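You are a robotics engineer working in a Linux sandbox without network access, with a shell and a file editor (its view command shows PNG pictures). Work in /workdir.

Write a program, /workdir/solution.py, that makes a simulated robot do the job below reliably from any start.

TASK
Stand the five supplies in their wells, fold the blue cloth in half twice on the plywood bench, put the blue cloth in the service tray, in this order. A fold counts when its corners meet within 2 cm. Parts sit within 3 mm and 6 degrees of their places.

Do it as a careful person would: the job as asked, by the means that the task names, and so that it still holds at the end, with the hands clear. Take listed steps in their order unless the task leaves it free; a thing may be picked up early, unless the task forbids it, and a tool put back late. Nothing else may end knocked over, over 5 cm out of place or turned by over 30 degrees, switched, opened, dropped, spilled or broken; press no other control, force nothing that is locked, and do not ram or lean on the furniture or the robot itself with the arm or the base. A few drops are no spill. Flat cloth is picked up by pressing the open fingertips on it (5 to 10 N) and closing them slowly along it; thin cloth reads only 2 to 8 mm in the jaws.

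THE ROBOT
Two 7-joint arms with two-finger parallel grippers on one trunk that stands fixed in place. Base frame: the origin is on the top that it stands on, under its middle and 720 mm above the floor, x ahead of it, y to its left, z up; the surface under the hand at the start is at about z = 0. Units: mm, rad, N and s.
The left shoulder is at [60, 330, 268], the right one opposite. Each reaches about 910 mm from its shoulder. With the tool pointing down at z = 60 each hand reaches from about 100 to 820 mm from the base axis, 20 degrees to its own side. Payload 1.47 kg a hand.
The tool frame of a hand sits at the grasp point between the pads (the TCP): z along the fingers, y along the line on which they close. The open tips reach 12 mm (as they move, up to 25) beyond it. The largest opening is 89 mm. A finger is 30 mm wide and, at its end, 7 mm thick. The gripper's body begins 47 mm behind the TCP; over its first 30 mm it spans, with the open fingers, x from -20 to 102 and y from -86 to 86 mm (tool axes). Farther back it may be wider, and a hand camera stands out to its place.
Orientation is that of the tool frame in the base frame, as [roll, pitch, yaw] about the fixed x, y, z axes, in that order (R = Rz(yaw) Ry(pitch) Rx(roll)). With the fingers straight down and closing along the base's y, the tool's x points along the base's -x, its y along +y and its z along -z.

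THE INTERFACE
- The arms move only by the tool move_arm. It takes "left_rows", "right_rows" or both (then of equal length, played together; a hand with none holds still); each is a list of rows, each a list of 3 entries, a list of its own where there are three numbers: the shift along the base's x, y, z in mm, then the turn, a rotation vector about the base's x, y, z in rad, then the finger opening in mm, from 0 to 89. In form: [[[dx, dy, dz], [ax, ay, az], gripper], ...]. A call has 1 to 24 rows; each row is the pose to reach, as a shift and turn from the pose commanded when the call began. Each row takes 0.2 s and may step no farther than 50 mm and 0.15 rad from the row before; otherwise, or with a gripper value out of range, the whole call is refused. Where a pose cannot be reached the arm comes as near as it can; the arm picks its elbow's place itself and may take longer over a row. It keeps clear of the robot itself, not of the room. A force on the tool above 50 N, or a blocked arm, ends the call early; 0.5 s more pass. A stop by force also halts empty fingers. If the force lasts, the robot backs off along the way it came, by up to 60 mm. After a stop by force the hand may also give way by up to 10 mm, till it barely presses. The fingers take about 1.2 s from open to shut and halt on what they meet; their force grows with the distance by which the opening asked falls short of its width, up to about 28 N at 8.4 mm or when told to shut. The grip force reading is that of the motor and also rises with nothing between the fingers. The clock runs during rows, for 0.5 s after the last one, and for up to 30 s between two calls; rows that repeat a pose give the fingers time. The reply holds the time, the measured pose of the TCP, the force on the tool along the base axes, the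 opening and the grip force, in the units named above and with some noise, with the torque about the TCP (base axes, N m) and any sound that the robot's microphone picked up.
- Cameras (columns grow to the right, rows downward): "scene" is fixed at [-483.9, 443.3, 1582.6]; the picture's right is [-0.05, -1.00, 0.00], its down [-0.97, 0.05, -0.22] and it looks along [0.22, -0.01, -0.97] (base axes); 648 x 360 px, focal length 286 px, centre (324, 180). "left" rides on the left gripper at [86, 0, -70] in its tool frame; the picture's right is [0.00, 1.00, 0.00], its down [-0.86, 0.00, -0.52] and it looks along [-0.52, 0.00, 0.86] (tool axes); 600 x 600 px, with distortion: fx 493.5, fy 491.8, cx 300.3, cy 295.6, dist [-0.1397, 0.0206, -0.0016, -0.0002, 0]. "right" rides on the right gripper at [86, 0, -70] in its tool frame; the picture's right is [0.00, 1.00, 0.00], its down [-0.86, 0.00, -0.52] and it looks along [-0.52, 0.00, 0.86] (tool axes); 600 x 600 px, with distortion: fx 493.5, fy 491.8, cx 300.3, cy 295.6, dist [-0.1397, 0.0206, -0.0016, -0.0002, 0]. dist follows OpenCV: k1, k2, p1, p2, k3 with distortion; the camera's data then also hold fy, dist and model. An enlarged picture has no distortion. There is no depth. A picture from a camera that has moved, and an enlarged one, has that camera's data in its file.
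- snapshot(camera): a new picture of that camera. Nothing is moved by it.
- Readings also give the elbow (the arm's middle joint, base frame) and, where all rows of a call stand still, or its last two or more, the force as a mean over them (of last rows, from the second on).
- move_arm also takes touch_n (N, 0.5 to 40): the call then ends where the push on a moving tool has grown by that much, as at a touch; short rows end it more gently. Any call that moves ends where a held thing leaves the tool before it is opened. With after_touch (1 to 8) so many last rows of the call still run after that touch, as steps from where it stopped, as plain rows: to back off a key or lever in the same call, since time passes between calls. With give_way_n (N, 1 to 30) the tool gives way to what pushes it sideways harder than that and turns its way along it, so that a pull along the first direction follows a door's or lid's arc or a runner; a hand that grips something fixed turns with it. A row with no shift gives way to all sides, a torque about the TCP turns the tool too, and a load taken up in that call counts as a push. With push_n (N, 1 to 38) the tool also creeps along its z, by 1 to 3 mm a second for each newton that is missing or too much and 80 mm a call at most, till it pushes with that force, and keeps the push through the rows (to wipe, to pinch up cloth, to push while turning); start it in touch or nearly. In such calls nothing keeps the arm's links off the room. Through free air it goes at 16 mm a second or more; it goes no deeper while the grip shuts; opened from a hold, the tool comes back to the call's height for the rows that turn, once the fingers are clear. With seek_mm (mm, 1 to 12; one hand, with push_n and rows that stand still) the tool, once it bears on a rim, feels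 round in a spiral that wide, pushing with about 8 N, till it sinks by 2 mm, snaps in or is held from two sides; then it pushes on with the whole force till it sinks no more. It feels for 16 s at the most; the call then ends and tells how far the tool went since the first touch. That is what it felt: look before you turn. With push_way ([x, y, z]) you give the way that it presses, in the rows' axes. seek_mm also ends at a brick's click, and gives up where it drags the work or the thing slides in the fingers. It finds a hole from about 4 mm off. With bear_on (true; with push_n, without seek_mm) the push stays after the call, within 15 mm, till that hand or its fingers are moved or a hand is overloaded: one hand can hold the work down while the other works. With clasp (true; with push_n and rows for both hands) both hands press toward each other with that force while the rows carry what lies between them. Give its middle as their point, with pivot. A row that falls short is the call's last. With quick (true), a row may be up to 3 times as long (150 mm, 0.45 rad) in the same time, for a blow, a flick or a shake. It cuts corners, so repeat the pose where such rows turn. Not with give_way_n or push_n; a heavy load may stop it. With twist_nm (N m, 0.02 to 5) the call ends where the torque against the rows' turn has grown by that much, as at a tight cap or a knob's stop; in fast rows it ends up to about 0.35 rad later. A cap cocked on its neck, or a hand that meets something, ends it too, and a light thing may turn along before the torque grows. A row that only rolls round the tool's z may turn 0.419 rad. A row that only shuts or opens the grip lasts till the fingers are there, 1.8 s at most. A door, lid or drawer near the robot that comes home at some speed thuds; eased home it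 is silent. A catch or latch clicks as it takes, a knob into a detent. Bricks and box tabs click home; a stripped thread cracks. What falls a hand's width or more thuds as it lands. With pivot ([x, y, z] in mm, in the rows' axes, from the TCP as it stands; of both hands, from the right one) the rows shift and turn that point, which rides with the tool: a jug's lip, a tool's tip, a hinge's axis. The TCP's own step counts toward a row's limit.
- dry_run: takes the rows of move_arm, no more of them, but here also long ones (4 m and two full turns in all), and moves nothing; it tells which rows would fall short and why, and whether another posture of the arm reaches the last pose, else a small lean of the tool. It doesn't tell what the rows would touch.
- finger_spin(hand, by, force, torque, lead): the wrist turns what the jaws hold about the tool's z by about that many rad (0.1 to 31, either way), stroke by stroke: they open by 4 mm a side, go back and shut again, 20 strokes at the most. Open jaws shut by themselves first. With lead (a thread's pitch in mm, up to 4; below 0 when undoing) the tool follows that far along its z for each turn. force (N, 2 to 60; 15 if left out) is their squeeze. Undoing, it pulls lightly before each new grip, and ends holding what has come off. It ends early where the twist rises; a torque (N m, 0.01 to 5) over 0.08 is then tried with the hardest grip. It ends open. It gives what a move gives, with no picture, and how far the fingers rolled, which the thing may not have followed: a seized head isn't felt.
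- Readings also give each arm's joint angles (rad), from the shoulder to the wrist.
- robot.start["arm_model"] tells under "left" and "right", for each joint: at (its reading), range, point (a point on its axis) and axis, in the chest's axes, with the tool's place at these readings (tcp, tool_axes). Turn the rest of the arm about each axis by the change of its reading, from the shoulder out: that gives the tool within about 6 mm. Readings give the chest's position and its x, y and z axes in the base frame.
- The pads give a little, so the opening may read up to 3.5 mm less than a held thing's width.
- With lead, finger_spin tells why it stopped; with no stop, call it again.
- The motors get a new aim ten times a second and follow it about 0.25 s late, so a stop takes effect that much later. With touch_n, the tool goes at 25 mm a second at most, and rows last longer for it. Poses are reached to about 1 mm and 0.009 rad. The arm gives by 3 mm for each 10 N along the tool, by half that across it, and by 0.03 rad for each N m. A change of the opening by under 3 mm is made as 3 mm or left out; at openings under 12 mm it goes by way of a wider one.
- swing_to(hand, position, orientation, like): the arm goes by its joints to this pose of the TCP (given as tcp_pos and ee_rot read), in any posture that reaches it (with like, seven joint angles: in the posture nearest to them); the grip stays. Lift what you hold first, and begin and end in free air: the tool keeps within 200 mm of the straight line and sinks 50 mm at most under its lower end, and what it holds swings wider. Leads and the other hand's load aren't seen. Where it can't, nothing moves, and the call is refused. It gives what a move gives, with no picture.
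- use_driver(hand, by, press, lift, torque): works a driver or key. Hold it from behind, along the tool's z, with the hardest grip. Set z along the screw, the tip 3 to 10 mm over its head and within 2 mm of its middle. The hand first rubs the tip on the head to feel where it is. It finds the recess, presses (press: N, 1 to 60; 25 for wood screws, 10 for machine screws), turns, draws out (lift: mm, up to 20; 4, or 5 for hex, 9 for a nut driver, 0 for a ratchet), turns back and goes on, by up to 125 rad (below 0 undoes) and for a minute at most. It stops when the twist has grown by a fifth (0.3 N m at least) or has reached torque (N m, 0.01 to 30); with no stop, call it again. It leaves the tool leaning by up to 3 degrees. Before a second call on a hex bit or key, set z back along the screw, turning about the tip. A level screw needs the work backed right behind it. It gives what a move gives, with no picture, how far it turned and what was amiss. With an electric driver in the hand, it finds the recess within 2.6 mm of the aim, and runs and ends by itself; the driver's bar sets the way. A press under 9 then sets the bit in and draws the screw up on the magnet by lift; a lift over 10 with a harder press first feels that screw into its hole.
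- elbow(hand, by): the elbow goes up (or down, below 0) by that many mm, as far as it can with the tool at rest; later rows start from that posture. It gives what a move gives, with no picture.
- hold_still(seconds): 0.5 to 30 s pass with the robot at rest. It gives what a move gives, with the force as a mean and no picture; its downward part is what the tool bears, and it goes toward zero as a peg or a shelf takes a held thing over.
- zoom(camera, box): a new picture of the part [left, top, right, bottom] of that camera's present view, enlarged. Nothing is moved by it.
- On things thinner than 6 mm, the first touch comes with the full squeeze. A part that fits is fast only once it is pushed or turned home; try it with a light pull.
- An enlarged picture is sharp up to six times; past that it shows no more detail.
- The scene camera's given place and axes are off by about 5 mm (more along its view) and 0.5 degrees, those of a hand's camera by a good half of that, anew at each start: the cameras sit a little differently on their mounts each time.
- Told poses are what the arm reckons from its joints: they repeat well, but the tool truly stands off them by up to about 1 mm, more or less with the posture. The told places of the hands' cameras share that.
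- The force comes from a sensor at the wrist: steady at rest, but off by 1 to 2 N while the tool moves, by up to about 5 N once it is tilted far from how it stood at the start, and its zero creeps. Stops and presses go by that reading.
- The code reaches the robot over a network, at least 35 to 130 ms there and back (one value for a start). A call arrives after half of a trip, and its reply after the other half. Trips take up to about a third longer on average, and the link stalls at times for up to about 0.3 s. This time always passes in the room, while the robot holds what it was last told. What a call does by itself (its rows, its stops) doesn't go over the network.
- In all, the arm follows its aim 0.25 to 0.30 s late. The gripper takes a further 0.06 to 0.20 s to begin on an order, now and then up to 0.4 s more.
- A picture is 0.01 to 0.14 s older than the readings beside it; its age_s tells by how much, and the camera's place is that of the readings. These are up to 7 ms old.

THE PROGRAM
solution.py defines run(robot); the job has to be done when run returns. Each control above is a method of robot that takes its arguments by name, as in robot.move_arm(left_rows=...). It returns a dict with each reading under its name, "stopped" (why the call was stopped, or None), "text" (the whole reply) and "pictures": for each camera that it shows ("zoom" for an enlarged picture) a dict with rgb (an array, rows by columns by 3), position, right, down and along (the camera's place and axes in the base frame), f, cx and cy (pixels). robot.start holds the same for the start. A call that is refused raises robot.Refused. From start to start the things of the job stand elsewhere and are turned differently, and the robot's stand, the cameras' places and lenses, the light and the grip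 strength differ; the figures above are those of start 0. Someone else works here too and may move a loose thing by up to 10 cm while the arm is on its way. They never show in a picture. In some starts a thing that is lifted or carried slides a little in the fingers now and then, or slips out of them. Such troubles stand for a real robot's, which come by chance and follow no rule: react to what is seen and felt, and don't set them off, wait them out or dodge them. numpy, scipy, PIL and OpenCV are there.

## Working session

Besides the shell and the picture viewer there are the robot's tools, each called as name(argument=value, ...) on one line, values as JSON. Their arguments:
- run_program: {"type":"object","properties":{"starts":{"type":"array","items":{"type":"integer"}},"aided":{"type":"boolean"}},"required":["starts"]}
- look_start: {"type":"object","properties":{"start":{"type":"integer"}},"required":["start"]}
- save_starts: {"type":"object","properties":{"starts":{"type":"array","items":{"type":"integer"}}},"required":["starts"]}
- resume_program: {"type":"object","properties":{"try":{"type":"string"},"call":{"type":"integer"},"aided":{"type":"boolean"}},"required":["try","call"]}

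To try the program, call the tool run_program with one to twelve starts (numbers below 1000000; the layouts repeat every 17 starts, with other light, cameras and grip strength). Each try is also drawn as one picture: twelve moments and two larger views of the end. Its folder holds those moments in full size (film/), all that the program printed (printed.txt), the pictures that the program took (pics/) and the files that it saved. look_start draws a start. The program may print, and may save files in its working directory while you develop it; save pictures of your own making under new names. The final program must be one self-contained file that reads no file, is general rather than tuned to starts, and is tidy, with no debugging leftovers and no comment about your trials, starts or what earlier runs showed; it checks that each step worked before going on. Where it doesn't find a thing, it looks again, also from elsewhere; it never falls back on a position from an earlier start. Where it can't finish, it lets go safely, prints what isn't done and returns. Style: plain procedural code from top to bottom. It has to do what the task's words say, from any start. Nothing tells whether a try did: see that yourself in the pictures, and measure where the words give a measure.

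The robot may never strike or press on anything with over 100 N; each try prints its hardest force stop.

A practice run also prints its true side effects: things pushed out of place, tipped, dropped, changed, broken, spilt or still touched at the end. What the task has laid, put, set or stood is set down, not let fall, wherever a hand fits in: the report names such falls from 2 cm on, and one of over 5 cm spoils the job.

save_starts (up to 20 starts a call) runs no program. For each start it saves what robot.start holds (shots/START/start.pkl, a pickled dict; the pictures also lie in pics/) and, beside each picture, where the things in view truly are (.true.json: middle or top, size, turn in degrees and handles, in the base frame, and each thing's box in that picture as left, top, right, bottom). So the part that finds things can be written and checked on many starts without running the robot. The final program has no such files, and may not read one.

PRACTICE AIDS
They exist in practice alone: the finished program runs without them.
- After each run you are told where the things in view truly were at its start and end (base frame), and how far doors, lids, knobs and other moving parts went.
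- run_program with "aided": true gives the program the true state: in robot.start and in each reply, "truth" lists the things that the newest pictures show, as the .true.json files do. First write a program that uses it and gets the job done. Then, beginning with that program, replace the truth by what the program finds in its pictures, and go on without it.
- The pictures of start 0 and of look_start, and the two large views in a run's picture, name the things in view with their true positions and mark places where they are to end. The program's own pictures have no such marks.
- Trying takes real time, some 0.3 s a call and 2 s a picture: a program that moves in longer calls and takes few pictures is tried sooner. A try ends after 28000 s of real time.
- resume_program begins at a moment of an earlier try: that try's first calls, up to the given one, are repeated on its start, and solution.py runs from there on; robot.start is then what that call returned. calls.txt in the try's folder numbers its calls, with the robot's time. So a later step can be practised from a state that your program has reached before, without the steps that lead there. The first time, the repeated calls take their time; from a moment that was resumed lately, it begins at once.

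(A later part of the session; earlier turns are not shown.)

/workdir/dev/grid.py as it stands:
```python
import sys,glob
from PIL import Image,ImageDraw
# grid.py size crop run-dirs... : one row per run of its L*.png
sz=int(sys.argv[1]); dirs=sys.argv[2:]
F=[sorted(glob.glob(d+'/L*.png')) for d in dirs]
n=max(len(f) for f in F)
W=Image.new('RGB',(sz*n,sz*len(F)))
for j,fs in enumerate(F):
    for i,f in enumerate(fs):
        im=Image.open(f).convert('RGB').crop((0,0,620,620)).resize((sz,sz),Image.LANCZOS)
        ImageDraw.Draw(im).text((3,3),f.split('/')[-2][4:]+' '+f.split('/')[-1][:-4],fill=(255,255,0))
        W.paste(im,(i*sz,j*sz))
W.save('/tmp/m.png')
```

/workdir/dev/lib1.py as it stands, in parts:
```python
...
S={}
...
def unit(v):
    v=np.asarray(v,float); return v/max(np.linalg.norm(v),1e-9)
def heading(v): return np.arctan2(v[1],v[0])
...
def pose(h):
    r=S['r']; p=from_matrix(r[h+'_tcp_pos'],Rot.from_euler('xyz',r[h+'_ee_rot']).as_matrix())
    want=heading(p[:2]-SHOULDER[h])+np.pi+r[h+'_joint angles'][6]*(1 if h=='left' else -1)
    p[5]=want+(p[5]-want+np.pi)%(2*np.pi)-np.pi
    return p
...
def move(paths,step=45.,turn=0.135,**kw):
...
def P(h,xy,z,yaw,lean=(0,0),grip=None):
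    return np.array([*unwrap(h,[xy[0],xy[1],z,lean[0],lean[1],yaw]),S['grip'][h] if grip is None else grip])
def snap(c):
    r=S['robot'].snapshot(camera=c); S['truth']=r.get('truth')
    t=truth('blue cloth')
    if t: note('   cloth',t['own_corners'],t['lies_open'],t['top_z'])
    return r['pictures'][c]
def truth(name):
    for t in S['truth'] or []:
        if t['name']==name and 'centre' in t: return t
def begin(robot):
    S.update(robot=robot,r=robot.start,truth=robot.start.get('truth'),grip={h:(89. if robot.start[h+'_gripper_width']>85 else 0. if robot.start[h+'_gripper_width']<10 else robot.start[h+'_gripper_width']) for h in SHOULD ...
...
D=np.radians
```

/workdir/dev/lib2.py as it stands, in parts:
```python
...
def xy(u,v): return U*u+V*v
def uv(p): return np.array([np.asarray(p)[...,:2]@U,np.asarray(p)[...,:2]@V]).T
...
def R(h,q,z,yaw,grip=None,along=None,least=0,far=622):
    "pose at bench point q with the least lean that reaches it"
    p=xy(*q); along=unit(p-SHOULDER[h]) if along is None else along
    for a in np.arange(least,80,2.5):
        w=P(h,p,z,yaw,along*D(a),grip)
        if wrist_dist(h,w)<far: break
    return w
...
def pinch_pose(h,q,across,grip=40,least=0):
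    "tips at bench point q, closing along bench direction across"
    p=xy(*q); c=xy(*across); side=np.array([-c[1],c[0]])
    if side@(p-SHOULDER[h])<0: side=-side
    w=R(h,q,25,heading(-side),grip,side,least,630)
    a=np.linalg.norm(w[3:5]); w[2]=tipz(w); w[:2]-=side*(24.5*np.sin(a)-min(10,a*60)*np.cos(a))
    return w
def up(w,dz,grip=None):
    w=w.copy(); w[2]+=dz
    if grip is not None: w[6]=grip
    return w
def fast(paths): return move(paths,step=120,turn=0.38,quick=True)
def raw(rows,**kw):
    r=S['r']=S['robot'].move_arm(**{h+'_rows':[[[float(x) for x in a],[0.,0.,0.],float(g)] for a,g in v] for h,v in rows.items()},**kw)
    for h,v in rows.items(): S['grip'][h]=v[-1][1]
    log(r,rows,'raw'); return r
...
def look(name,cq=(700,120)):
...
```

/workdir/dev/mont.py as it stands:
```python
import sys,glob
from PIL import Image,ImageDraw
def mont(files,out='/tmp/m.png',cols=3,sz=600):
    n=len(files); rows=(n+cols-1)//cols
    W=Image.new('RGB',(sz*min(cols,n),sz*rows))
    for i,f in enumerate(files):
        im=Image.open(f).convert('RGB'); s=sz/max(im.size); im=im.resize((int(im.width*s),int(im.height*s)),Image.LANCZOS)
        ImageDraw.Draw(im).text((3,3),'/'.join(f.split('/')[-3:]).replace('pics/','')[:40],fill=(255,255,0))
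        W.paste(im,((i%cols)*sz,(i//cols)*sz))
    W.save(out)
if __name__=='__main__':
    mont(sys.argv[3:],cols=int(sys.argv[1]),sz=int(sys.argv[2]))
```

run_program(starts=[0,1,2,3,4,8,12,15], aided=true)

```text
start 0: the program ran to its end; ended at 96 s after 39 calls; force stops 0; side effects: none; picture: runs/008_start0/film.png
truly, at the start (base frame, mm): contact spray can middle [162.0, -55.0, 62.0], turned 104.0 degrees; flux bottle middle [249.0, 13.0, 47.0], turned -58.0 degrees; solder tube middle [131.0, 18.0, 47.0], turned -116.0 degrees; paste jar middle [175.0, 136.0, 36.0], turned -151.0 degrees; blue cloth middle [616.0, -557.0, 20.0], its own corners [[680.0, -662.0, 4.0], [686.0, -559.0, 2.0], [576.0, -476.0, 1.0], [577.0, -641.0, 5.0]], 24% lying open; plywood bench top [134.0, -219.0, 0.0], turned 135.0 degrees; service tray top [370.0, -153.0, 4.0], turned 135.0 degrees; service tray middle [346.0, -177.0, 15.0], turned 135.0 degrees; supplies mat middle [203.0, 25.0, 6.0], turned 136.0 degrees
truly, at the end (base frame, mm): contact spray can middle [162.0, -55.0, 62.0], turned 104.0 degrees; flux bottle middle [249.0, 13.0, 47.0], turned -58.0 degrees; solder tube middle [131.0, 18.0, 47.0], turned -116.0 degrees; paste jar middle [175.0, 136.0, 36.0], turned -151.0 degrees; blue cloth middle [541.0, -354.0, 9.0], its own corners [[517.0, -286.0, 1.0], [623.0, -183.0, 12.0], [462.0, -259.0, 1.0], [522.0, -566.0, 25.0]], 42% lying open; plywood bench top [134.0, -219.0, 0.0], turned 135.0 degrees; service tray top [370.0, -153.0, 4.0], turned 135.0 degrees; supplies mat middle [203.0, 25.0, 6.0], turned 136.0 degrees
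0.42

start 1: the program crashed; ended at 4 s after 3 calls; force stops 0; side effects: none; picture: runs/008_start1/film.png
truly, at the start (base frame, mm): contact spray can middle [99.0, 173.0, 62.0], turned 23.0 degrees; flux bottle middle [139.0, 110.0, 47.0], turned 151.0 degrees; glue tube middle [10.0, 170.0, 10.0], turned 43.0 degrees; paste jar middle [194.0, 144.0, 36.0], turned -33.0 degrees; blue cloth middle [483.0, -496.0, 21.0], its own corners [[532.0, -598.0, 8.0], [554.0, -506.0, 1.0], [461.0, -427.0, 1.0], [420.0, -587.0, 9.0]], 22% lying open; plywood bench top [64.0, -148.0, 0.0], turned 135.0 degrees; service tray top [300.0, -82.0, 4.0], turned 135.0 degrees; service tray middle [276.0, -106.0, 15.0], turned 135.0 degrees; supplies mat middle [134.0, 106.0, 6.0], turned 135.0 degrees
truly, at the end (base frame, mm): contact spray can middle [99.0, 173.0, 62.0], turned 23.0 degrees; flux bottle middle [139.0, 110.0, 47.0], turned 151.0 degrees; glue tube middle [10.0, 170.0, 10.0], turned 43.0 degrees; paste jar middle [194.0, 144.0, 36.0], turned -33.0 degrees; blue cloth middle [483.0, -496.0, 21.0], its own corners [[532.0, -598.0, 8.0], [554.0, -506.0, 1.0], [461.0, -427.0, 1.0], [420.0, -587.0, 9.0]], 22% lying open; plywood bench top [64.0, -148.0, 0.0], turned 135.0 degrees; service tray top [300.0, -82.0, 4.0], turned 135.0 degrees; service tray middle [276.0, -106.0, 15.0], turned 135.0 degrees; supplies mat middle [134.0, 106.0, 6.0], turned 135.0 degrees
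Traceback (most recent call last):
  File "solution.py", line 177, in run
    p,d,c=min([t for t in tp if np.linalg.norm(t[0]-base)<690],key=lambda t:t[2])
          ~~~^^^^^^^^^^^^^^^^^^^^^^^^^^^^^^^^^^^^^^^^^^^^^^^^^^^^^^^^^^^^^^^^^^^^
ValueError: min() iterable argument is empty

start 2: the program ran to its end; ended at 69 s after 30 calls; force stops 0; side effects: none; picture: runs/008_start2/film.png
truly, at the start (base frame, mm): contact spray can middle [147.0, -28.0, 62.0], turned -109.0 degrees; flux bottle middle [65.0, 171.0, 16.0], turned 45.0 degrees; solder tube middle [249.0, 184.0, 12.0], turned -36.0 degrees; glue tube middle [120.0, 214.0, 10.0], turned 40.0 degrees; paste jar middle [124.0, 49.0, 36.0], turned 52.0 degrees; blue cloth middle [532.0, -486.0, 24.0], its own corners [[607.0, -559.0, 3.0], [600.0, -480.0, 1.0], [505.0, -403.0, 2.0], [486.0, -577.0, 1.0]], 19% lying open; plywood bench top [99.0, -184.0, 0.0], turned 135.0 degrees; service tray top [335.0, -117.0, 4.0], turned 135.0 degrees; service tray middle [311.0, -141.0, 15.0], turned 135.0 degrees; supplies mat middle [170.0, 71.0, 6.0], turned 135.0 degrees
truly, at the end (base frame, mm): contact spray can middle [147.0, -28.0, 62.0], turned -109.0 degrees; flux bottle middle [65.0, 171.0, 16.0], turned 45.0 degrees; solder tube middle [249.0, 184.0, 12.0], turned -36.0 degrees; glue tube middle [120.0, 214.0, 10.0], turned 40.0 degrees; paste jar middle [124.0, 49.0, 36.0], turned 52.0 degrees; blue cloth middle [500.0, -319.0, 6.0], its own corners [[457.0, -547.0, 10.0], [549.0, -263.0, 1.0], [607.0, -128.0, 14.0], [540.0, -271.0, 1.0]], 36% lying open; plywood bench top [99.0, -184.0, 0.0], turned 135.0 degrees; service tray top [335.0, -117.0, 4.0], turned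 135.0 degrees; supplies mat middle [170.0, 71.0, 6.0], turned 135.0 degrees; service tray middle [311.0, -141.0, 15.0], turned 135.0 degrees
0.36

start 3: the program ran to its end; ended at 71 s after 32 calls; force stops 0; side effects: none; picture: runs/008_start3/film.png
truly, at the start (base frame, mm): contact spray can middle [182.0, -20.0, 62.0], turned 41.0 degrees; flux bottle middle [325.0, 113.0, 16.0], turned 134.0 degrees; paste jar middle [181.0, 157.0, 36.0], turned 10.0 degrees; blue cloth middle [650.0, -525.0, 22.0], its own corners [[656.0, -648.0, 17.0], [724.0, -587.0, 17.0], [642.0, -451.0, 2.0], [537.0, -532.0, 1.0]], 21% lying open; plywood bench top [134.0, -219.0, 0.0], turned 135.0 degrees; service tray top [370.0, -153.0, 4.0], turned 135.0 degrees; service tray middle [346.0, -177.0, 15.0], turned 135.0 degrees; supplies mat middle [184.0, 44.0, 6.0], turned 134.0 degrees
truly, at the end (base frame, mm): contact spray can middle [182.0, -20.0, 62.0], turned 41.0 degrees; flux bottle middle [325.0, 113.0, 16.0], turned 134.0 degrees; paste jar middle [181.0, 157.0, 36.0], turned 10.0 degrees; blue cloth middle [637.0, -336.0, 3.0], its own corners [[635.0, -125.0, 5.0], [821.0, -341.0, 23.0], [627.0, -573.0, 1.0], [417.0, -311.0, 2.0]], 83% lying open; plywood bench top [134.0, -219.0, 0.0], turned 135.0 degrees; service tray top [370.0, -153.0, 4.0], turned 135.0 degrees; supplies mat middle [184.0, 44.0, 6.0], turned 134.0 degrees
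0.83

start 4: the program ran to its end; ended at 65 s after 30 calls; force stops 0; side effects: none; picture: runs/008_start4/film.png
truly, at the start (base frame, mm): contact spray can middle [235.0, 30.0, 62.0], turned 41.0 degrees; flux bottle middle [128.0, -6.0, 47.0], turned 164.0 degrees; solder tube middle [314.0, 61.0, 47.0], turned -116.0 degrees; glue tube middle [131.0, -85.0, 10.0], turned 129.0 degrees; blue cloth middle [640.0, -556.0, 21.0], its own corners [[640.0, -674.0, 1.0], [713.0, -604.0, 1.0], [637.0, -485.0, 1.0], [590.0, -624.0, 6.0]], 21% lying open; plywood bench top [134.0, -219.0, 0.0], turned 135.0 degrees; service tray top [370.0, -153.0, 4.0], turned 135.0 degrees; service tray middle [346.0, -177.0, 15.0], turned 135.0 degrees; supplies mat middle [176.0, 69.0, 6.0], turned 131.0 degrees
truly, at the end (base frame, mm): contact spray can middle [235.0, 30.0, 62.0], turned 41.0 degrees; flux bottle middle [128.0, -6.0, 47.0], turned 164.0 degrees; solder tube middle [314.0, 61.0, 47.0], turned -116.0 degrees; glue tube middle [131.0, -85.0, 10.0], turned 129.0 degrees; paste jar middle [188.0, 87.0, 36.0], turned 138.0 degrees; blue cloth middle [529.0, -354.0, 7.0], its own corners [[332.0, -477.0, 1.0], [612.0, -415.0, 1.0], [628.0, -154.0, 17.0], [506.0, -325.0, 6.0]], 44% lying open; plywood bench top [134.0, -219.0, 0.0], turned 135.0 degrees; service tray top [370.0, -153.0, 4.0], turned 135.0 degrees; supplies mat middle [176.0, 69.0, 6.0], turned 131.0 degrees
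0.44

start 8: the program ran to its end; ended at 162 s after 72 calls; force stops 0; side effects: none; picture: runs/008_start8/film.png
truly, at the start (base frame, mm): contact spray can middle [76.0, 152.0, 19.0], turned -132.0 degrees; flux bottle middle [118.0, 45.0, 47.0], turned 135.0 degrees; solder tube middle [151.0, -103.0, 12.0], turned 139.0 degrees; glue tube middle [312.0, 3.0, 42.0], turned -110.0 degrees; paste jar middle [273.0, 175.0, 22.0], turned -47.0 degrees; blue cloth middle [590.0, -598.0, 21.0], its own corners [[658.0, -687.0, 8.0], [667.0, -590.0, 1.0], [561.0, -501.0, 1.0], [540.0, -690.0, 1.0]], 20% lying open; plywood bench top [134.0, -219.0, 0.0], turned 135.0 degrees; service tray top [370.0, -153.0, 4.0], turned 135.0 degrees; service tray middle [346.0, -177.0, 15.0], turned 135.0 degrees; supplies mat middle [205.0, 35.0, 6.0], turned 135.0 degrees
truly, at the end (base frame, mm): contact spray can middle [76.0, 152.0, 19.0], turned -132.0 degrees; flux bottle middle [118.0, 45.0, 47.0], turned 135.0 degrees; glue tube middle [312.0, 3.0, 42.0], turned -110.0 degrees; paste jar middle [273.0, 175.0, 22.0], turned -47.0 degrees; blue cloth middle [730.0, -286.0, 15.0], its own corners [[721.0, -435.0, 1.0], [628.0, -158.0, 8.0], [803.0, -323.0, 19.0], [777.0, -302.0, 36.0]], 27% lying open; plywood bench top [134.0, -219.0, 0.0], turned 135.0 degrees; service tray top [370.0, -153.0, 4.0], turned 135.0 degrees; supplies mat middle [205.0, 35.0, 6.0], turned 135.0 degrees
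0.27

start 12: the program ran to its end; ended at 90 s after 39 calls; force stops 0; side effects: none; picture: runs/008_start12/film.png
truly, at the start (base frame, mm): contact spray can middle [378.0, 98.0, 19.0], turned 134.0 degrees; solder tube middle [273.0, -32.0, 47.0], turned 105.0 degrees; paste jar middle [191.0, 27.0, 36.0], turned -174.0 degrees; blue cloth middle [538.0, -599.0, 20.0], its own corners [[578.0, -715.0, 1.0], [611.0, -613.0, 1.0], [508.0, -500.0, 1.0], [458.0, -667.0, 22.0]], 24% lying open; service tray top [370.0, -153.0, 4.0], turned 135.0 degrees; service tray middle [346.0, -177.0, 15.0], turned 135.0 degrees; supplies mat middle [211.0, 40.0, 6.0], turned 134.0 degrees
truly, at the end (base frame, mm): contact spray can middle [378.0, 98.0, 19.0], turned 134.0 degrees; solder tube middle [273.0, -32.0, 47.0], turned 105.0 degrees; paste jar middle [191.0, 27.0, 36.0], turned -174.0 degrees; blue cloth middle [492.0, -349.0, 7.0], its own corners [[625.0, -174.0, 12.0], [495.0, -392.0, 1.0], [416.0, -512.0, 1.0], [526.0, -377.0, 1.0]], 46% lying open; plywood bench top [134.0, -219.0, 0.0], turned 135.0 degrees; service tray top [370.0, -153.0, 4.0], turned 135.0 degrees; supplies mat middle [211.0, 40.0, 6.0], turned 134.0 degrees; service tray middle [346.0, -177.0, 15.0], turned 135.0 degrees
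0.46

start 15: the program ran to its end; ended at 130 s after 56 calls; force stops 0; side effects: none; picture: runs/008_start15/film.png
truly, at the start (base frame, mm): contact spray can middle [216.0, 65.0, 62.0], turned -113.0 degrees; flux bottle middle [114.0, 159.0, 47.0], turned 14.0 degrees; solder tube middle [125.0, 67.0, 47.0], turned 105.0 degrees; glue tube middle [171.0, 123.0, 42.0], turned 141.0 degrees; paste jar middle [237.0, 149.0, 36.0], turned 62.0 degrees; blue cloth middle [558.0, -431.0, 22.0], its own corners [[617.0, -528.0, 10.0], [620.0, -424.0, 1.0], [548.0, -343.0, 1.0], [523.0, -533.0, 2.0]], 20% lying open; plywood bench top [134.0, -149.0, 0.0], turned 135.0 degrees; service tray top [371.0, -82.0, 4.0], turned 135.0 degrees; service tray middle [346.0, -106.0, 15.0], turned 135.0 degrees; supplies mat middle [197.0, 119.0, 6.0], turned 135.0 degrees
truly, at the end (base frame, mm): contact spray can middle [216.0, 65.0, 62.0], turned -113.0 degrees; flux bottle middle [114.0, 159.0, 47.0], turned 14.0 degrees; solder tube middle [125.0, 67.0, 47.0], turned 105.0 degrees; glue tube middle [171.0, 123.0, 42.0], turned 141.0 degrees; paste jar middle [237.0, 149.0, 36.0], turned 62.0 degrees; blue cloth middle [638.0, -361.0, 1.0], its own corners [[610.0, -126.0, 3.0], [852.0, -332.0, 8.0], [666.0, -595.0, 1.0], [408.0, -384.0, 4.0]], 99% lying open; plywood bench top [134.0, -149.0, 0.0], turned 135.0 degrees; service tray top [371.0, -82.0, 4.0], turned 135.0 degrees; supplies mat middle [197.0, 119.0, 6.0], turned 135.0 degrees; service tray middle [346.0, -106.0, 15.0], turned 135.0 degrees
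0.99
```

```bash
cd /workdir; grep -E ">>|stretch|length" runs/008_start*/log.txt | cut -c10-170; python3 dev/grid.py 250 runs/008_start*
```

```text
start0/log.txt:length 408.1298812878077
start0/log.txt:length 412.3117752381079
start0/log.txt:    >> stopped in row 6 (right hand): the held thing left the tool; the commanded pose is now the measured one
start0/log.txt:length 421.24577149213025
start12/log.txt:length 254.9215565620138
start12/log.txt:length 414.6950686950594
start12/log.txt:length 407.4432475817951
start15/log.txt:length 439.21976276119454
start15/log.txt:stretch 298.1189847620616 340.54262581944124
start15/log.txt:    >> left hand out of reach, approached as far as the arm can: row 3 (row 3: the arm would meet the other arm; short by 23.0 mm and 0.0 rad)
start15/log.txt:stretch 292.94193467456495 333.2594259732199
start15/log.txt:stretch 265.9205819643327 304.550890657046
start2/log.txt:length 420.0309512405008
start2/log.txt:length 461.97510755450884
start3/log.txt:length 440.18291652448306
start3/log.txt:    >> stopped in row 6 (right hand): the force on the tool changed by as much as was asked; the commanded pose now lies on the row's line, as far
start3/log.txt:stretch 267.98992977998006 289.3480948615353
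start4/log.txt:length 414.54553429026345
start4/log.txt:length 441.5993659415738
start8/log.txt:length 418.3706490661122
start8/log.txt:length 421.2944338583172
start8/log.txt:length 450.7604685417744
start8/log.txt:    >> stopped in row 5 (right hand): the force on the tool changed by as much as was asked; the commanded pose now lies on the row's line, as far
start8/log.txt:stretch 319.3315069516095 329.8653134235244
start8/log.txt:    >> left hand out of reach, approached as far as the arm can: row 4 (row 4: the arm would meet the other arm; short by 28.0 mm and 0.0 rad)
start8/log.txt:    >> stopped in row 7 (right hand): the force on the tool changed by as much as was asked; the commanded pose now lies on the row's line, as far
start8/log.txt:stretch 262.95735404193584 292.3886540206373
start8/log.txt:    >> left hand out of reach, approached as far as the arm can: row 3 (row 3: the arm would meet the other arm; short by 4.0 mm and 0.0 rad)
start8/log.txt:stretch 330.83216927394375 368.4733436763099
start8/log.txt:    >> left hand out of reach, approached as far as the arm can: row 3 (row 3: the arm would meet the other arm; short by 36.0 mm and 0.0 rad)
```

View /tmp/m.png

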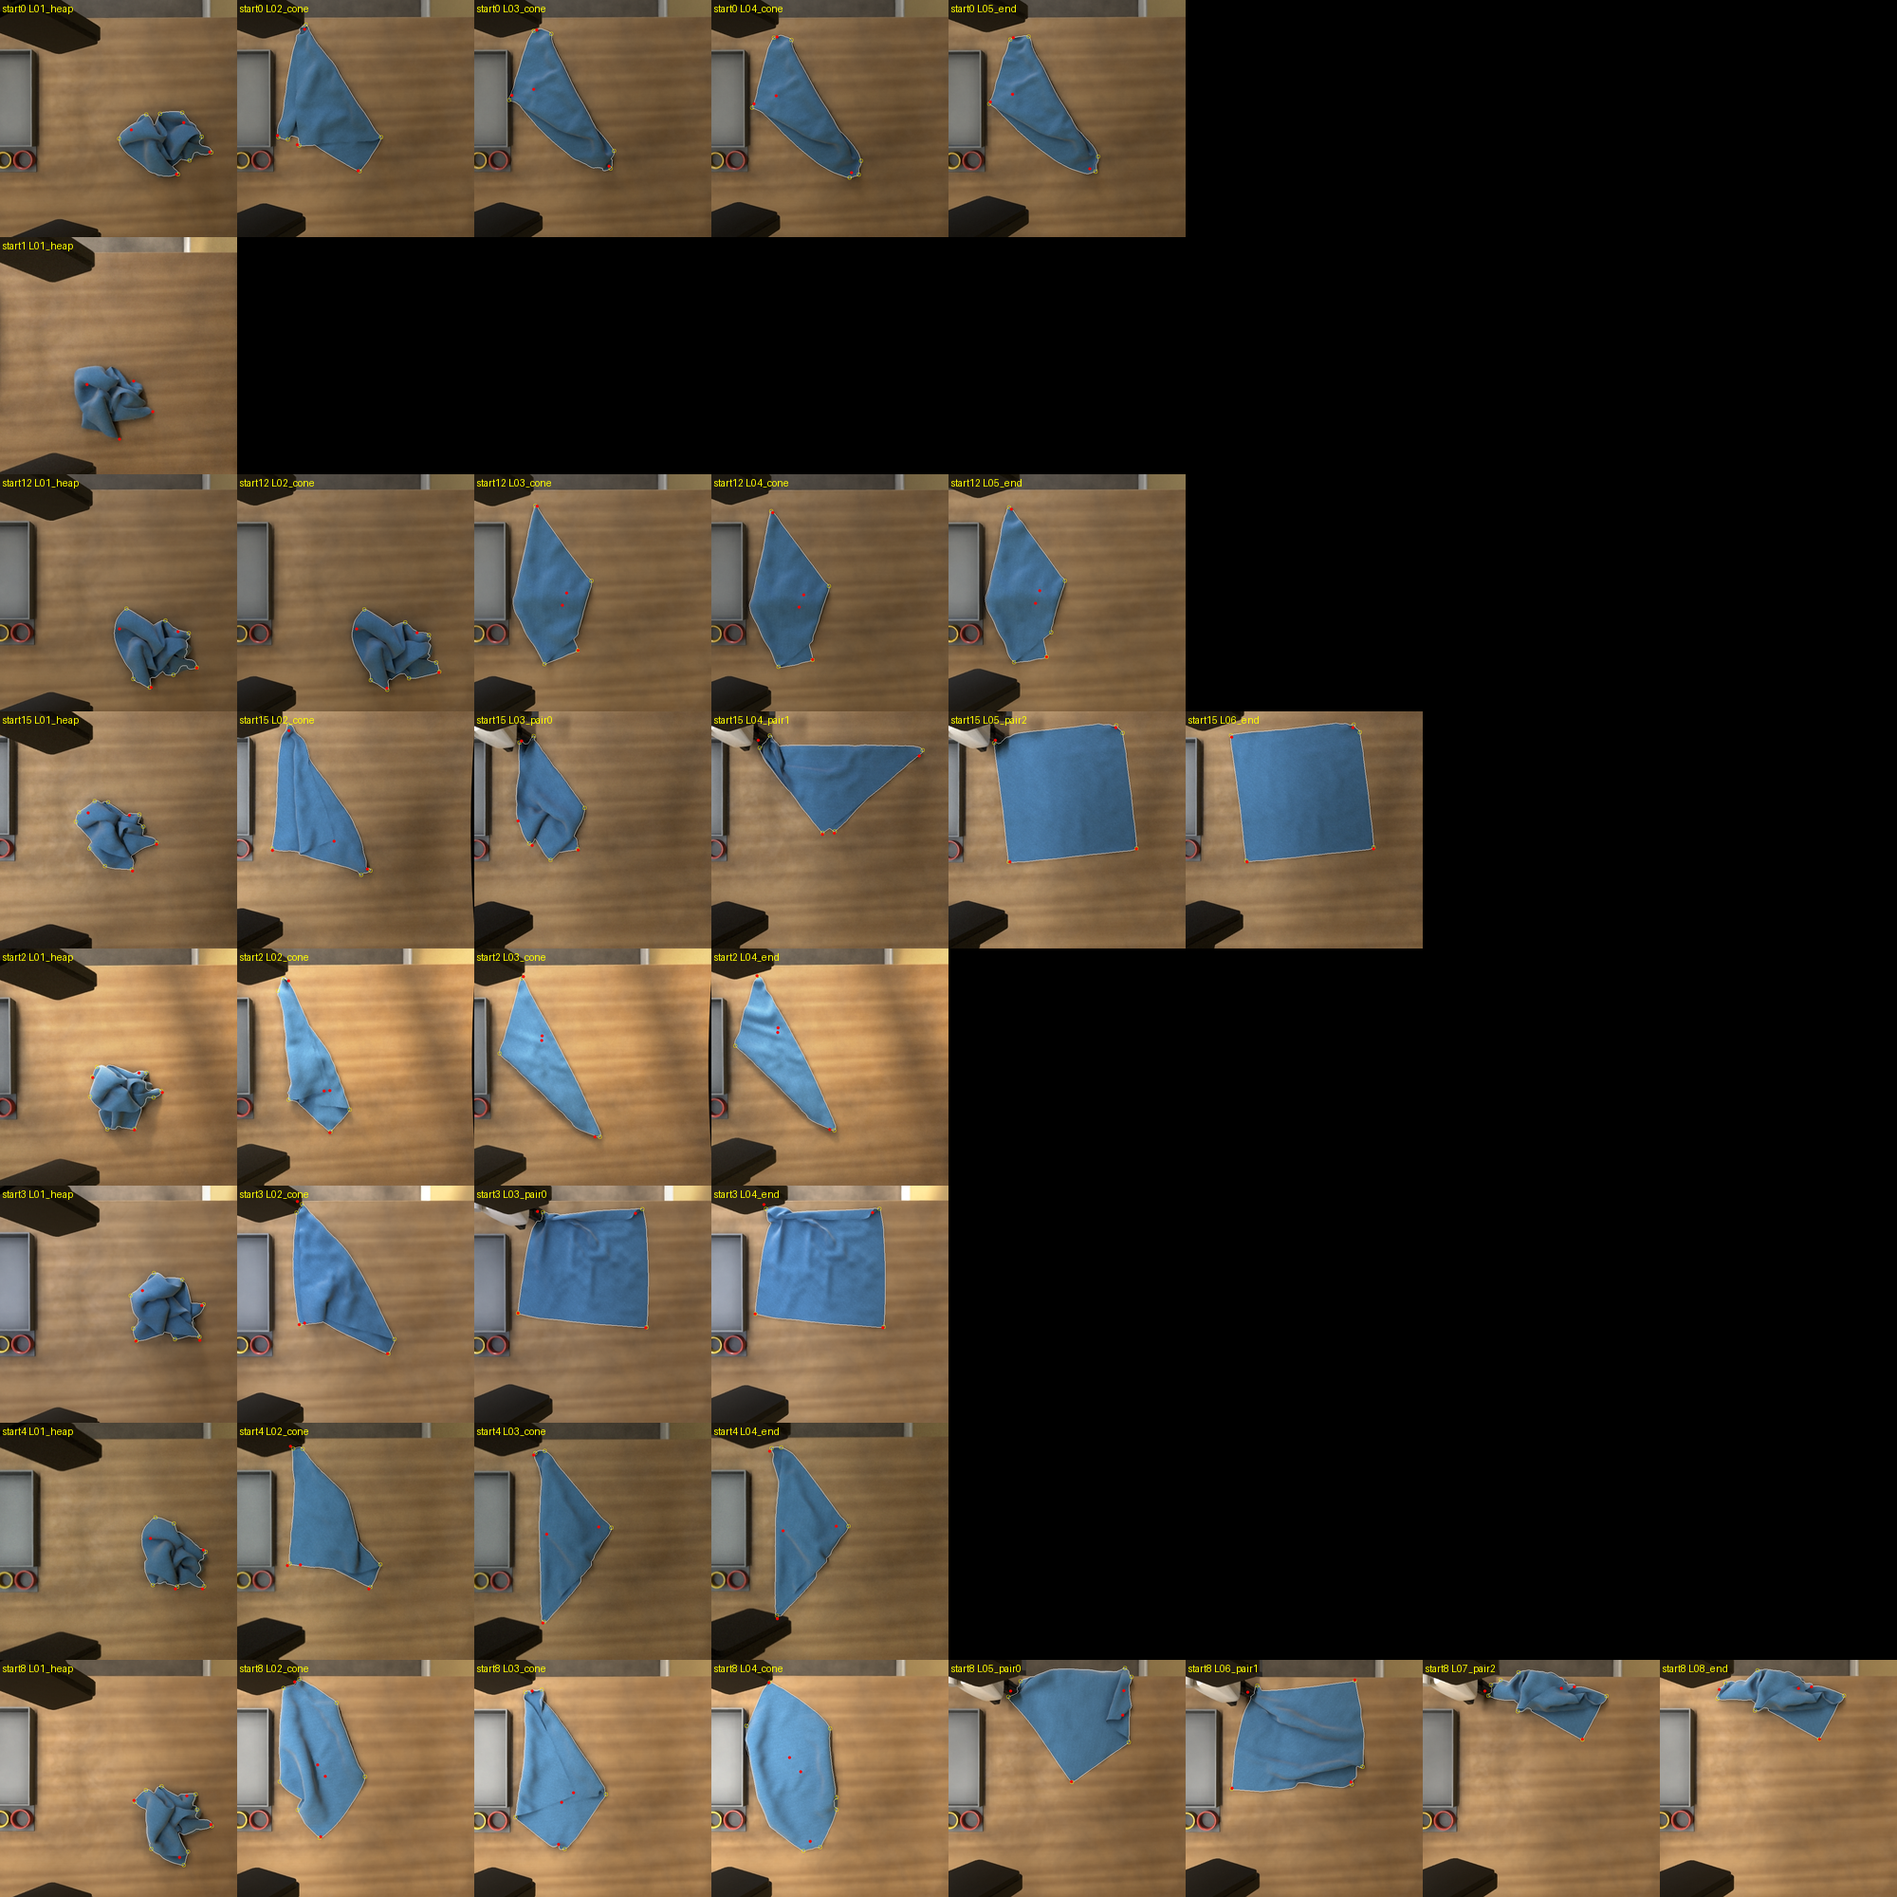

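```bash
cd /workdir; python3 - <<'E'
import pickle,numpy as np
d=pickle.load(open('runs/008_start1/L01_heap.pkl','rb')); im=d['pic']['rgb']
print(im[280:340:12,250:350:20].reshape(-1,3).tolist()); print(im[100,300])
E
tail -3 runs/008_start15/calls.txt
cat > dev/exp.py <<'E'
def zoomed(h,box=(180,260,420,500)):
    S['robot'].zoom(camera=h,box=list(box))
def corners():
    C=uv(np.array(truth('blue cloth')['own_corners'])); z=np.array(truth('blue cloth')['own_corners'])[:,2]
    return C,z
def run(robot):
    begin(robot); S['edge']=442
    C,z=corners()
    FL,FR,BR,BL=C
    ev=unit(FL-BL+FR-BR); eu=np.array([ev[1],-ev[0]])
    deep=2; side=11
    ws={'left':pinch_pose('left',BL+ev*deep+eu*side,ev,least=15),'right':pinch_pose('right',BR+ev*deep-eu*side,ev)}
    fast({'right':[up(ws['right'],200)]})
    fast({h:[up(w,60)] for h,w in ws.items()})
    move({h:[up(w,7)] for h,w in ws.items()},step=20)
    raw({h:[((0,0,0),40)]*4 for h in ws},push_n=6)
    for h in ws: zoomed(h)
    raw({h:[((0,0,0),x) for x in (36,32,28,24,20)] for h in ws},push_n=6)
    for h in ws: zoomed(h)
    raw({h:[((0,0,0),x) for x in (16,12,8,0,0)] for h in ws},push_n=6)
    for h in ws: zoomed(h)
    snap('scene')
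    path={h:[] for h in ws}
    for t in np.linspace(0,1,9)[1:]:
        for h,a,b,s in (('left',BL,FL,1),('right',BR,FR,-1)):
            q=a+ev*10+(b-a-ev*20)*(1-np.cos(np.pi*t))/2+eu*s*side
            path[h].append(R(h,q,30+110*np.sin(np.pi*t),ws[h][5],0,least=15*(h=='left')))
    move({h:p[:3] for h,p in path.items()},step=30)
    for h in ws: zoomed(h)
    snap('scene')
    move({h:p[3:] for h,p in path.items()},step=30)
    for h in ws: zoomed(h)
    snap('scene')
    w={h:np.array([*pose(h),40]) for h in ws}; move({h:[w[h]]*3 for h in ws})
    for h in ws: zoomed(h)
    move({h:[up(w[h],120)] for h in ws})
    fast({'left':[P('left',xy(200,380),330,heading(-U),U*D(20),40)]})
    look('fold',(700,200))
E
cat dev/lib1.py dev/lib2.py dev/exp.py > solution.py
```

```text
[[152, 119, 83], [142, 107, 75], [134, 104, 70], [127, 95, 67], [129, 100, 71], [154, 121, 83], [138, 105, 73], [137, 108, 73], [123, 95, 65], [87, 114, 142], [153, 122, 85], [138, 106, 70], [138, 107, 73], [116, 91, 65], [68, 107, 142], [156, 123, 85], [142, 109, 78], [136, 108, 72], [114, 89, 64], [71, 79, 87], [155, 121, 86], [140, 110, 78], [135, 108, 73], [65, 57, 51], [69, 105, 139]]
[116  86  57]
54 129.3 s move_arm
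55 130.1 s move_arm
56 130.2 s snapshot
```

resume_program(try="008_start15", call=56, aided=true)

```text
start 15: the program ran to its end; ended at 160 s after 28 calls; force stops 0; side effects: none; picture: runs/009_start15/film.png
truly, at the start (base frame, mm): contact spray can middle [216.0, 65.0, 62.0], turned -113.0 degrees; flux bottle middle [114.0, 159.0, 47.0], turned 14.0 degrees; solder tube middle [125.0, 67.0, 47.0], turned 105.0 degrees; glue tube middle [171.0, 123.0, 42.0], turned 141.0 degrees; paste jar middle [237.0, 149.0, 36.0], turned 62.0 degrees; blue cloth middle [558.0, -431.0, 22.0], its own corners [[617.0, -528.0, 10.0], [620.0, -424.0, 1.0], [548.0, -343.0, 1.0], [523.0, -533.0, 2.0]], 20% lying open; plywood bench top [134.0, -149.0, 0.0], turned 135.0 degrees; service tray top [371.0, -82.0, 4.0], turned 135.0 degrees; service tray middle [346.0, -106.0, 15.0], turned 135.0 degrees; supplies mat middle [197.0, 119.0, 6.0], turned 135.0 degrees
truly, at the end (base frame, mm): contact spray can middle [216.0, 65.0, 62.0], turned -113.0 degrees; flux bottle middle [114.0, 159.0, 47.0], turned 14.0 degrees; solder tube middle [125.0, 67.0, 47.0], turned 105.0 degrees; glue tube middle [171.0, 123.0, 42.0], turned 141.0 degrees; paste jar middle [237.0, 149.0, 36.0], turned 62.0 degrees; blue cloth middle [684.0, -292.0, 3.0], its own corners [[592.0, -140.0, 1.0], [836.0, -343.0, 8.0], [866.0, -322.0, 11.0], [597.0, -135.0, 17.0]], 53% lying open; plywood bench top [134.0, -149.0, 0.0], turned 135.0 degrees; service tray top [371.0, -82.0, 4.0], turned 135.0 degrees; supplies mat middle [197.0, 119.0, 6.0], turned 135.0 degrees; service tray middle [346.0, -106.0, 15.0], turned 135.0 degrees
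```

```bash
cd /workdir; d=$(ls -d runs/009*); ls $d $d/pics | head -60; cut -c1-150 $d/log.txt; python3 dev/mont.py 6 320 $d/pics/*zoom.png $d/L*.png
```

```text
runs/009_start15:
L01_fold.pkl
L01_fold.png
calls.txt
film
film.png
log.txt
pics
printed.txt
solution.py

runs/009_start15/pics:
076_right.json
076_right.png
082_zoom.json
082_zoom.png
083_zoom.json
083_zoom.png
085_zoom.json
085_zoom.png
086_zoom.json
086_zoom.png
089_zoom.json
089_zoom.png
090_zoom.json
090_zoom.png
091_scene.json
091_scene.png
093_zoom.json
093_zoom.png
094_zoom.json
094_zoom.png
095_scene.json
095_scene.png
097_zoom.json
097_zoom.png
098_zoom.json
098_zoom.png
099_scene.json
099_scene.png
101_zoom.json
101_zoom.png
102_zoom.json
102_zoom.png
107_right.json
107_right.png
 131.6  right [659.3, -586.1, 225.1] F[0.4, 1.1, 1.6] w39.5 g0.1 q[2.33, -0.8, -2.39, 1.06, -0.51, 1.46, 0.47]
 133.8  left [416.4, -386.9, 88.5] F[0.6, 1.2, 1.2] w39.9 g0.1 q[0.91, 1.17, 0.56, 0.88, -1.0, 0.86, 0.97]
 133.8  right [657.5, -587.8, 85.1] F[0.5, 1.1, 0.2] w39.5 g0.0 q[2.27, -0.9, -2.44, 1.33, -0.6, 1.12, 0.55]
 135.0  left [414.1, -386.9, 30.9] F[-0.1, 1.7, -0.6] w39.9 g0.1 q[0.93, 1.25, 0.51, 0.88, -1.04, 0.77, 1.01]
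 135.0  right [658.8, -586.6, 30.8] F[0.7, 0.4, 0.6] w39.5 g0.0 q[2.28, -0.99, -2.46, 1.33, -0.65, 1.05, 0.57]
 136.4 raw left [416.4, -388.5, 30.0] F[-0.3, 2.1, 3.9] w39.9 g0.3 q[0.93, 1.27, 0.51, 0.85, -1.03, 0.77, 1.0]
 136.4 raw right [660.0, -586.7, 25.3] F[0.5, 0.4, 5.5] w39.9 g1.1 q[2.28, -1.0, -2.46, 1.34, -0.66, 1.03, 0.57]
 139.0 raw left [419.4, -389.8, 31.0] F[0.8, 2.6, 6.3] w19.4 g0.8 q[0.94, 1.28, 0.5, 0.82, -1.03, 0.78, 1.0]
 139.0 raw right [661.2, -586.1, 26.6] F[1.4, 1.0, 5.9] w20.1 g1.2 q[2.28, -1.0, -2.46, 1.33, -0.66, 1.04, 0.57]
 146.1 raw left [419.3, -389.9, 30.7] F[0.7, 2.7, 6.6] w1.9 g11.7 q[0.94, 1.28, 0.5, 0.83, -1.03, 0.77, 1.0]
 146.1 raw right [660.6, -586.8, 26.4] F[0.3, 1.4, 6.0] w1.5 g23.0 q[2.28, -1.0, -2.45, 1.33, -0.66, 1.04, 0.56]
   cloth [[596.0, -141.0, 3.0], [842.0, -344.0, 8.0], [670.0, -592.0, 1.0], [414.0, -386.0, 1.0]] 0.96 14.0
 148.3  left [479.8, -306.4, 125.6] F[0.7, 1.0, 0.0] w1.9 g11.4 q[0.61, 1.05, 0.73, 1.04, -0.76, 0.94, 0.66]
 148.3  right [714.6, -503.5, 126.4] F[0.4, 0.6, 0.1] w1.5 g22.7 q[2.49, -0.98, -2.39, 1.05, -0.63, 1.33, 0.65]
   cloth [[597.0, -138.0, 3.0], [838.0, -345.0, 8.0], [721.0, -500.0, 90.0], [467.0, -301.0, 98.0]] 0.66 109.0
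 151.3  left [612.1, -141.7, 30.5] F[0.1, -0.1, 2.6] w1.9 g11.9 q[0.28, 1.09, 0.67, 1.22, -0.8, 0.8, 0.45]
 151.3  right [837.5, -333.8, 31.5] F[0.6, -0.1, 5.0] w1.5 g22.7 q[2.79, -1.22, -2.48, 1.01, -0.85, 0.74, 1.0]
   cloth [[602.0, -131.0, 1.0], [836.0, -334.0, 2.0], [856.0, -324.0, 12.0], [600.0, -134.0, 4.0]] 0.47 17.0
 153.5  left [611.8, -141.0, 29.8] F[0.1, 0.6, 0.4] w39.9 g0.0 q[0.28, 1.09, 0.67, 1.23, -0.8, 0.8, 0.45]
 153.5  right [837.6, -334.5, 32.4] F[0.3, 0.3, 3.7] w40.3 g0.3 q[2.79, -1.22, -2.48, 1.01, -0.85, 0.74, 1.0]
 155.7  left [612.4, -142.0, 150.6] F[0.2, 0.8, -0.2] w39.9 g0.1 q[0.25, 0.94, 0.78, 1.17, -0.73, 1.02, 0.4]
 155.7  right [837.2, -333.5, 148.7] F[0.3, 0.2, 0.2] w39.5 g0.0 q[2.78, -1.04, -2.44, 0.99, -0.74, 0.92, 0.94]
 157.9  left [410.3, 128.0, 330.2] F[0.4, 1.4, 0.3] w39.9 g0.1 q[-1.68, 0.78, 2.41, 2.33, -0.56, 1.11, 0.19]
 160.0  right [610.8, -328.3, 484.9] F[0.4, 0.4, 0.0] w88.9 g0.1 q[2.52, -0.07, -2.29, 1.4, -0.51, 1.4, 1.02]
   cloth [[592.0, -140.0, 1.0], [836.0, -343.0, 8.0], [866.0, -322.0, 11.0], [597.0, -135.0, 17.0]] 0.53 17.0
look fold area 61223 [([839.0, 394.0], 0.26), ([870.0, 223.0], 0.28), ([535.0, 174.0], 0.3), ([512.0, 337.0], 0.31)]
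```

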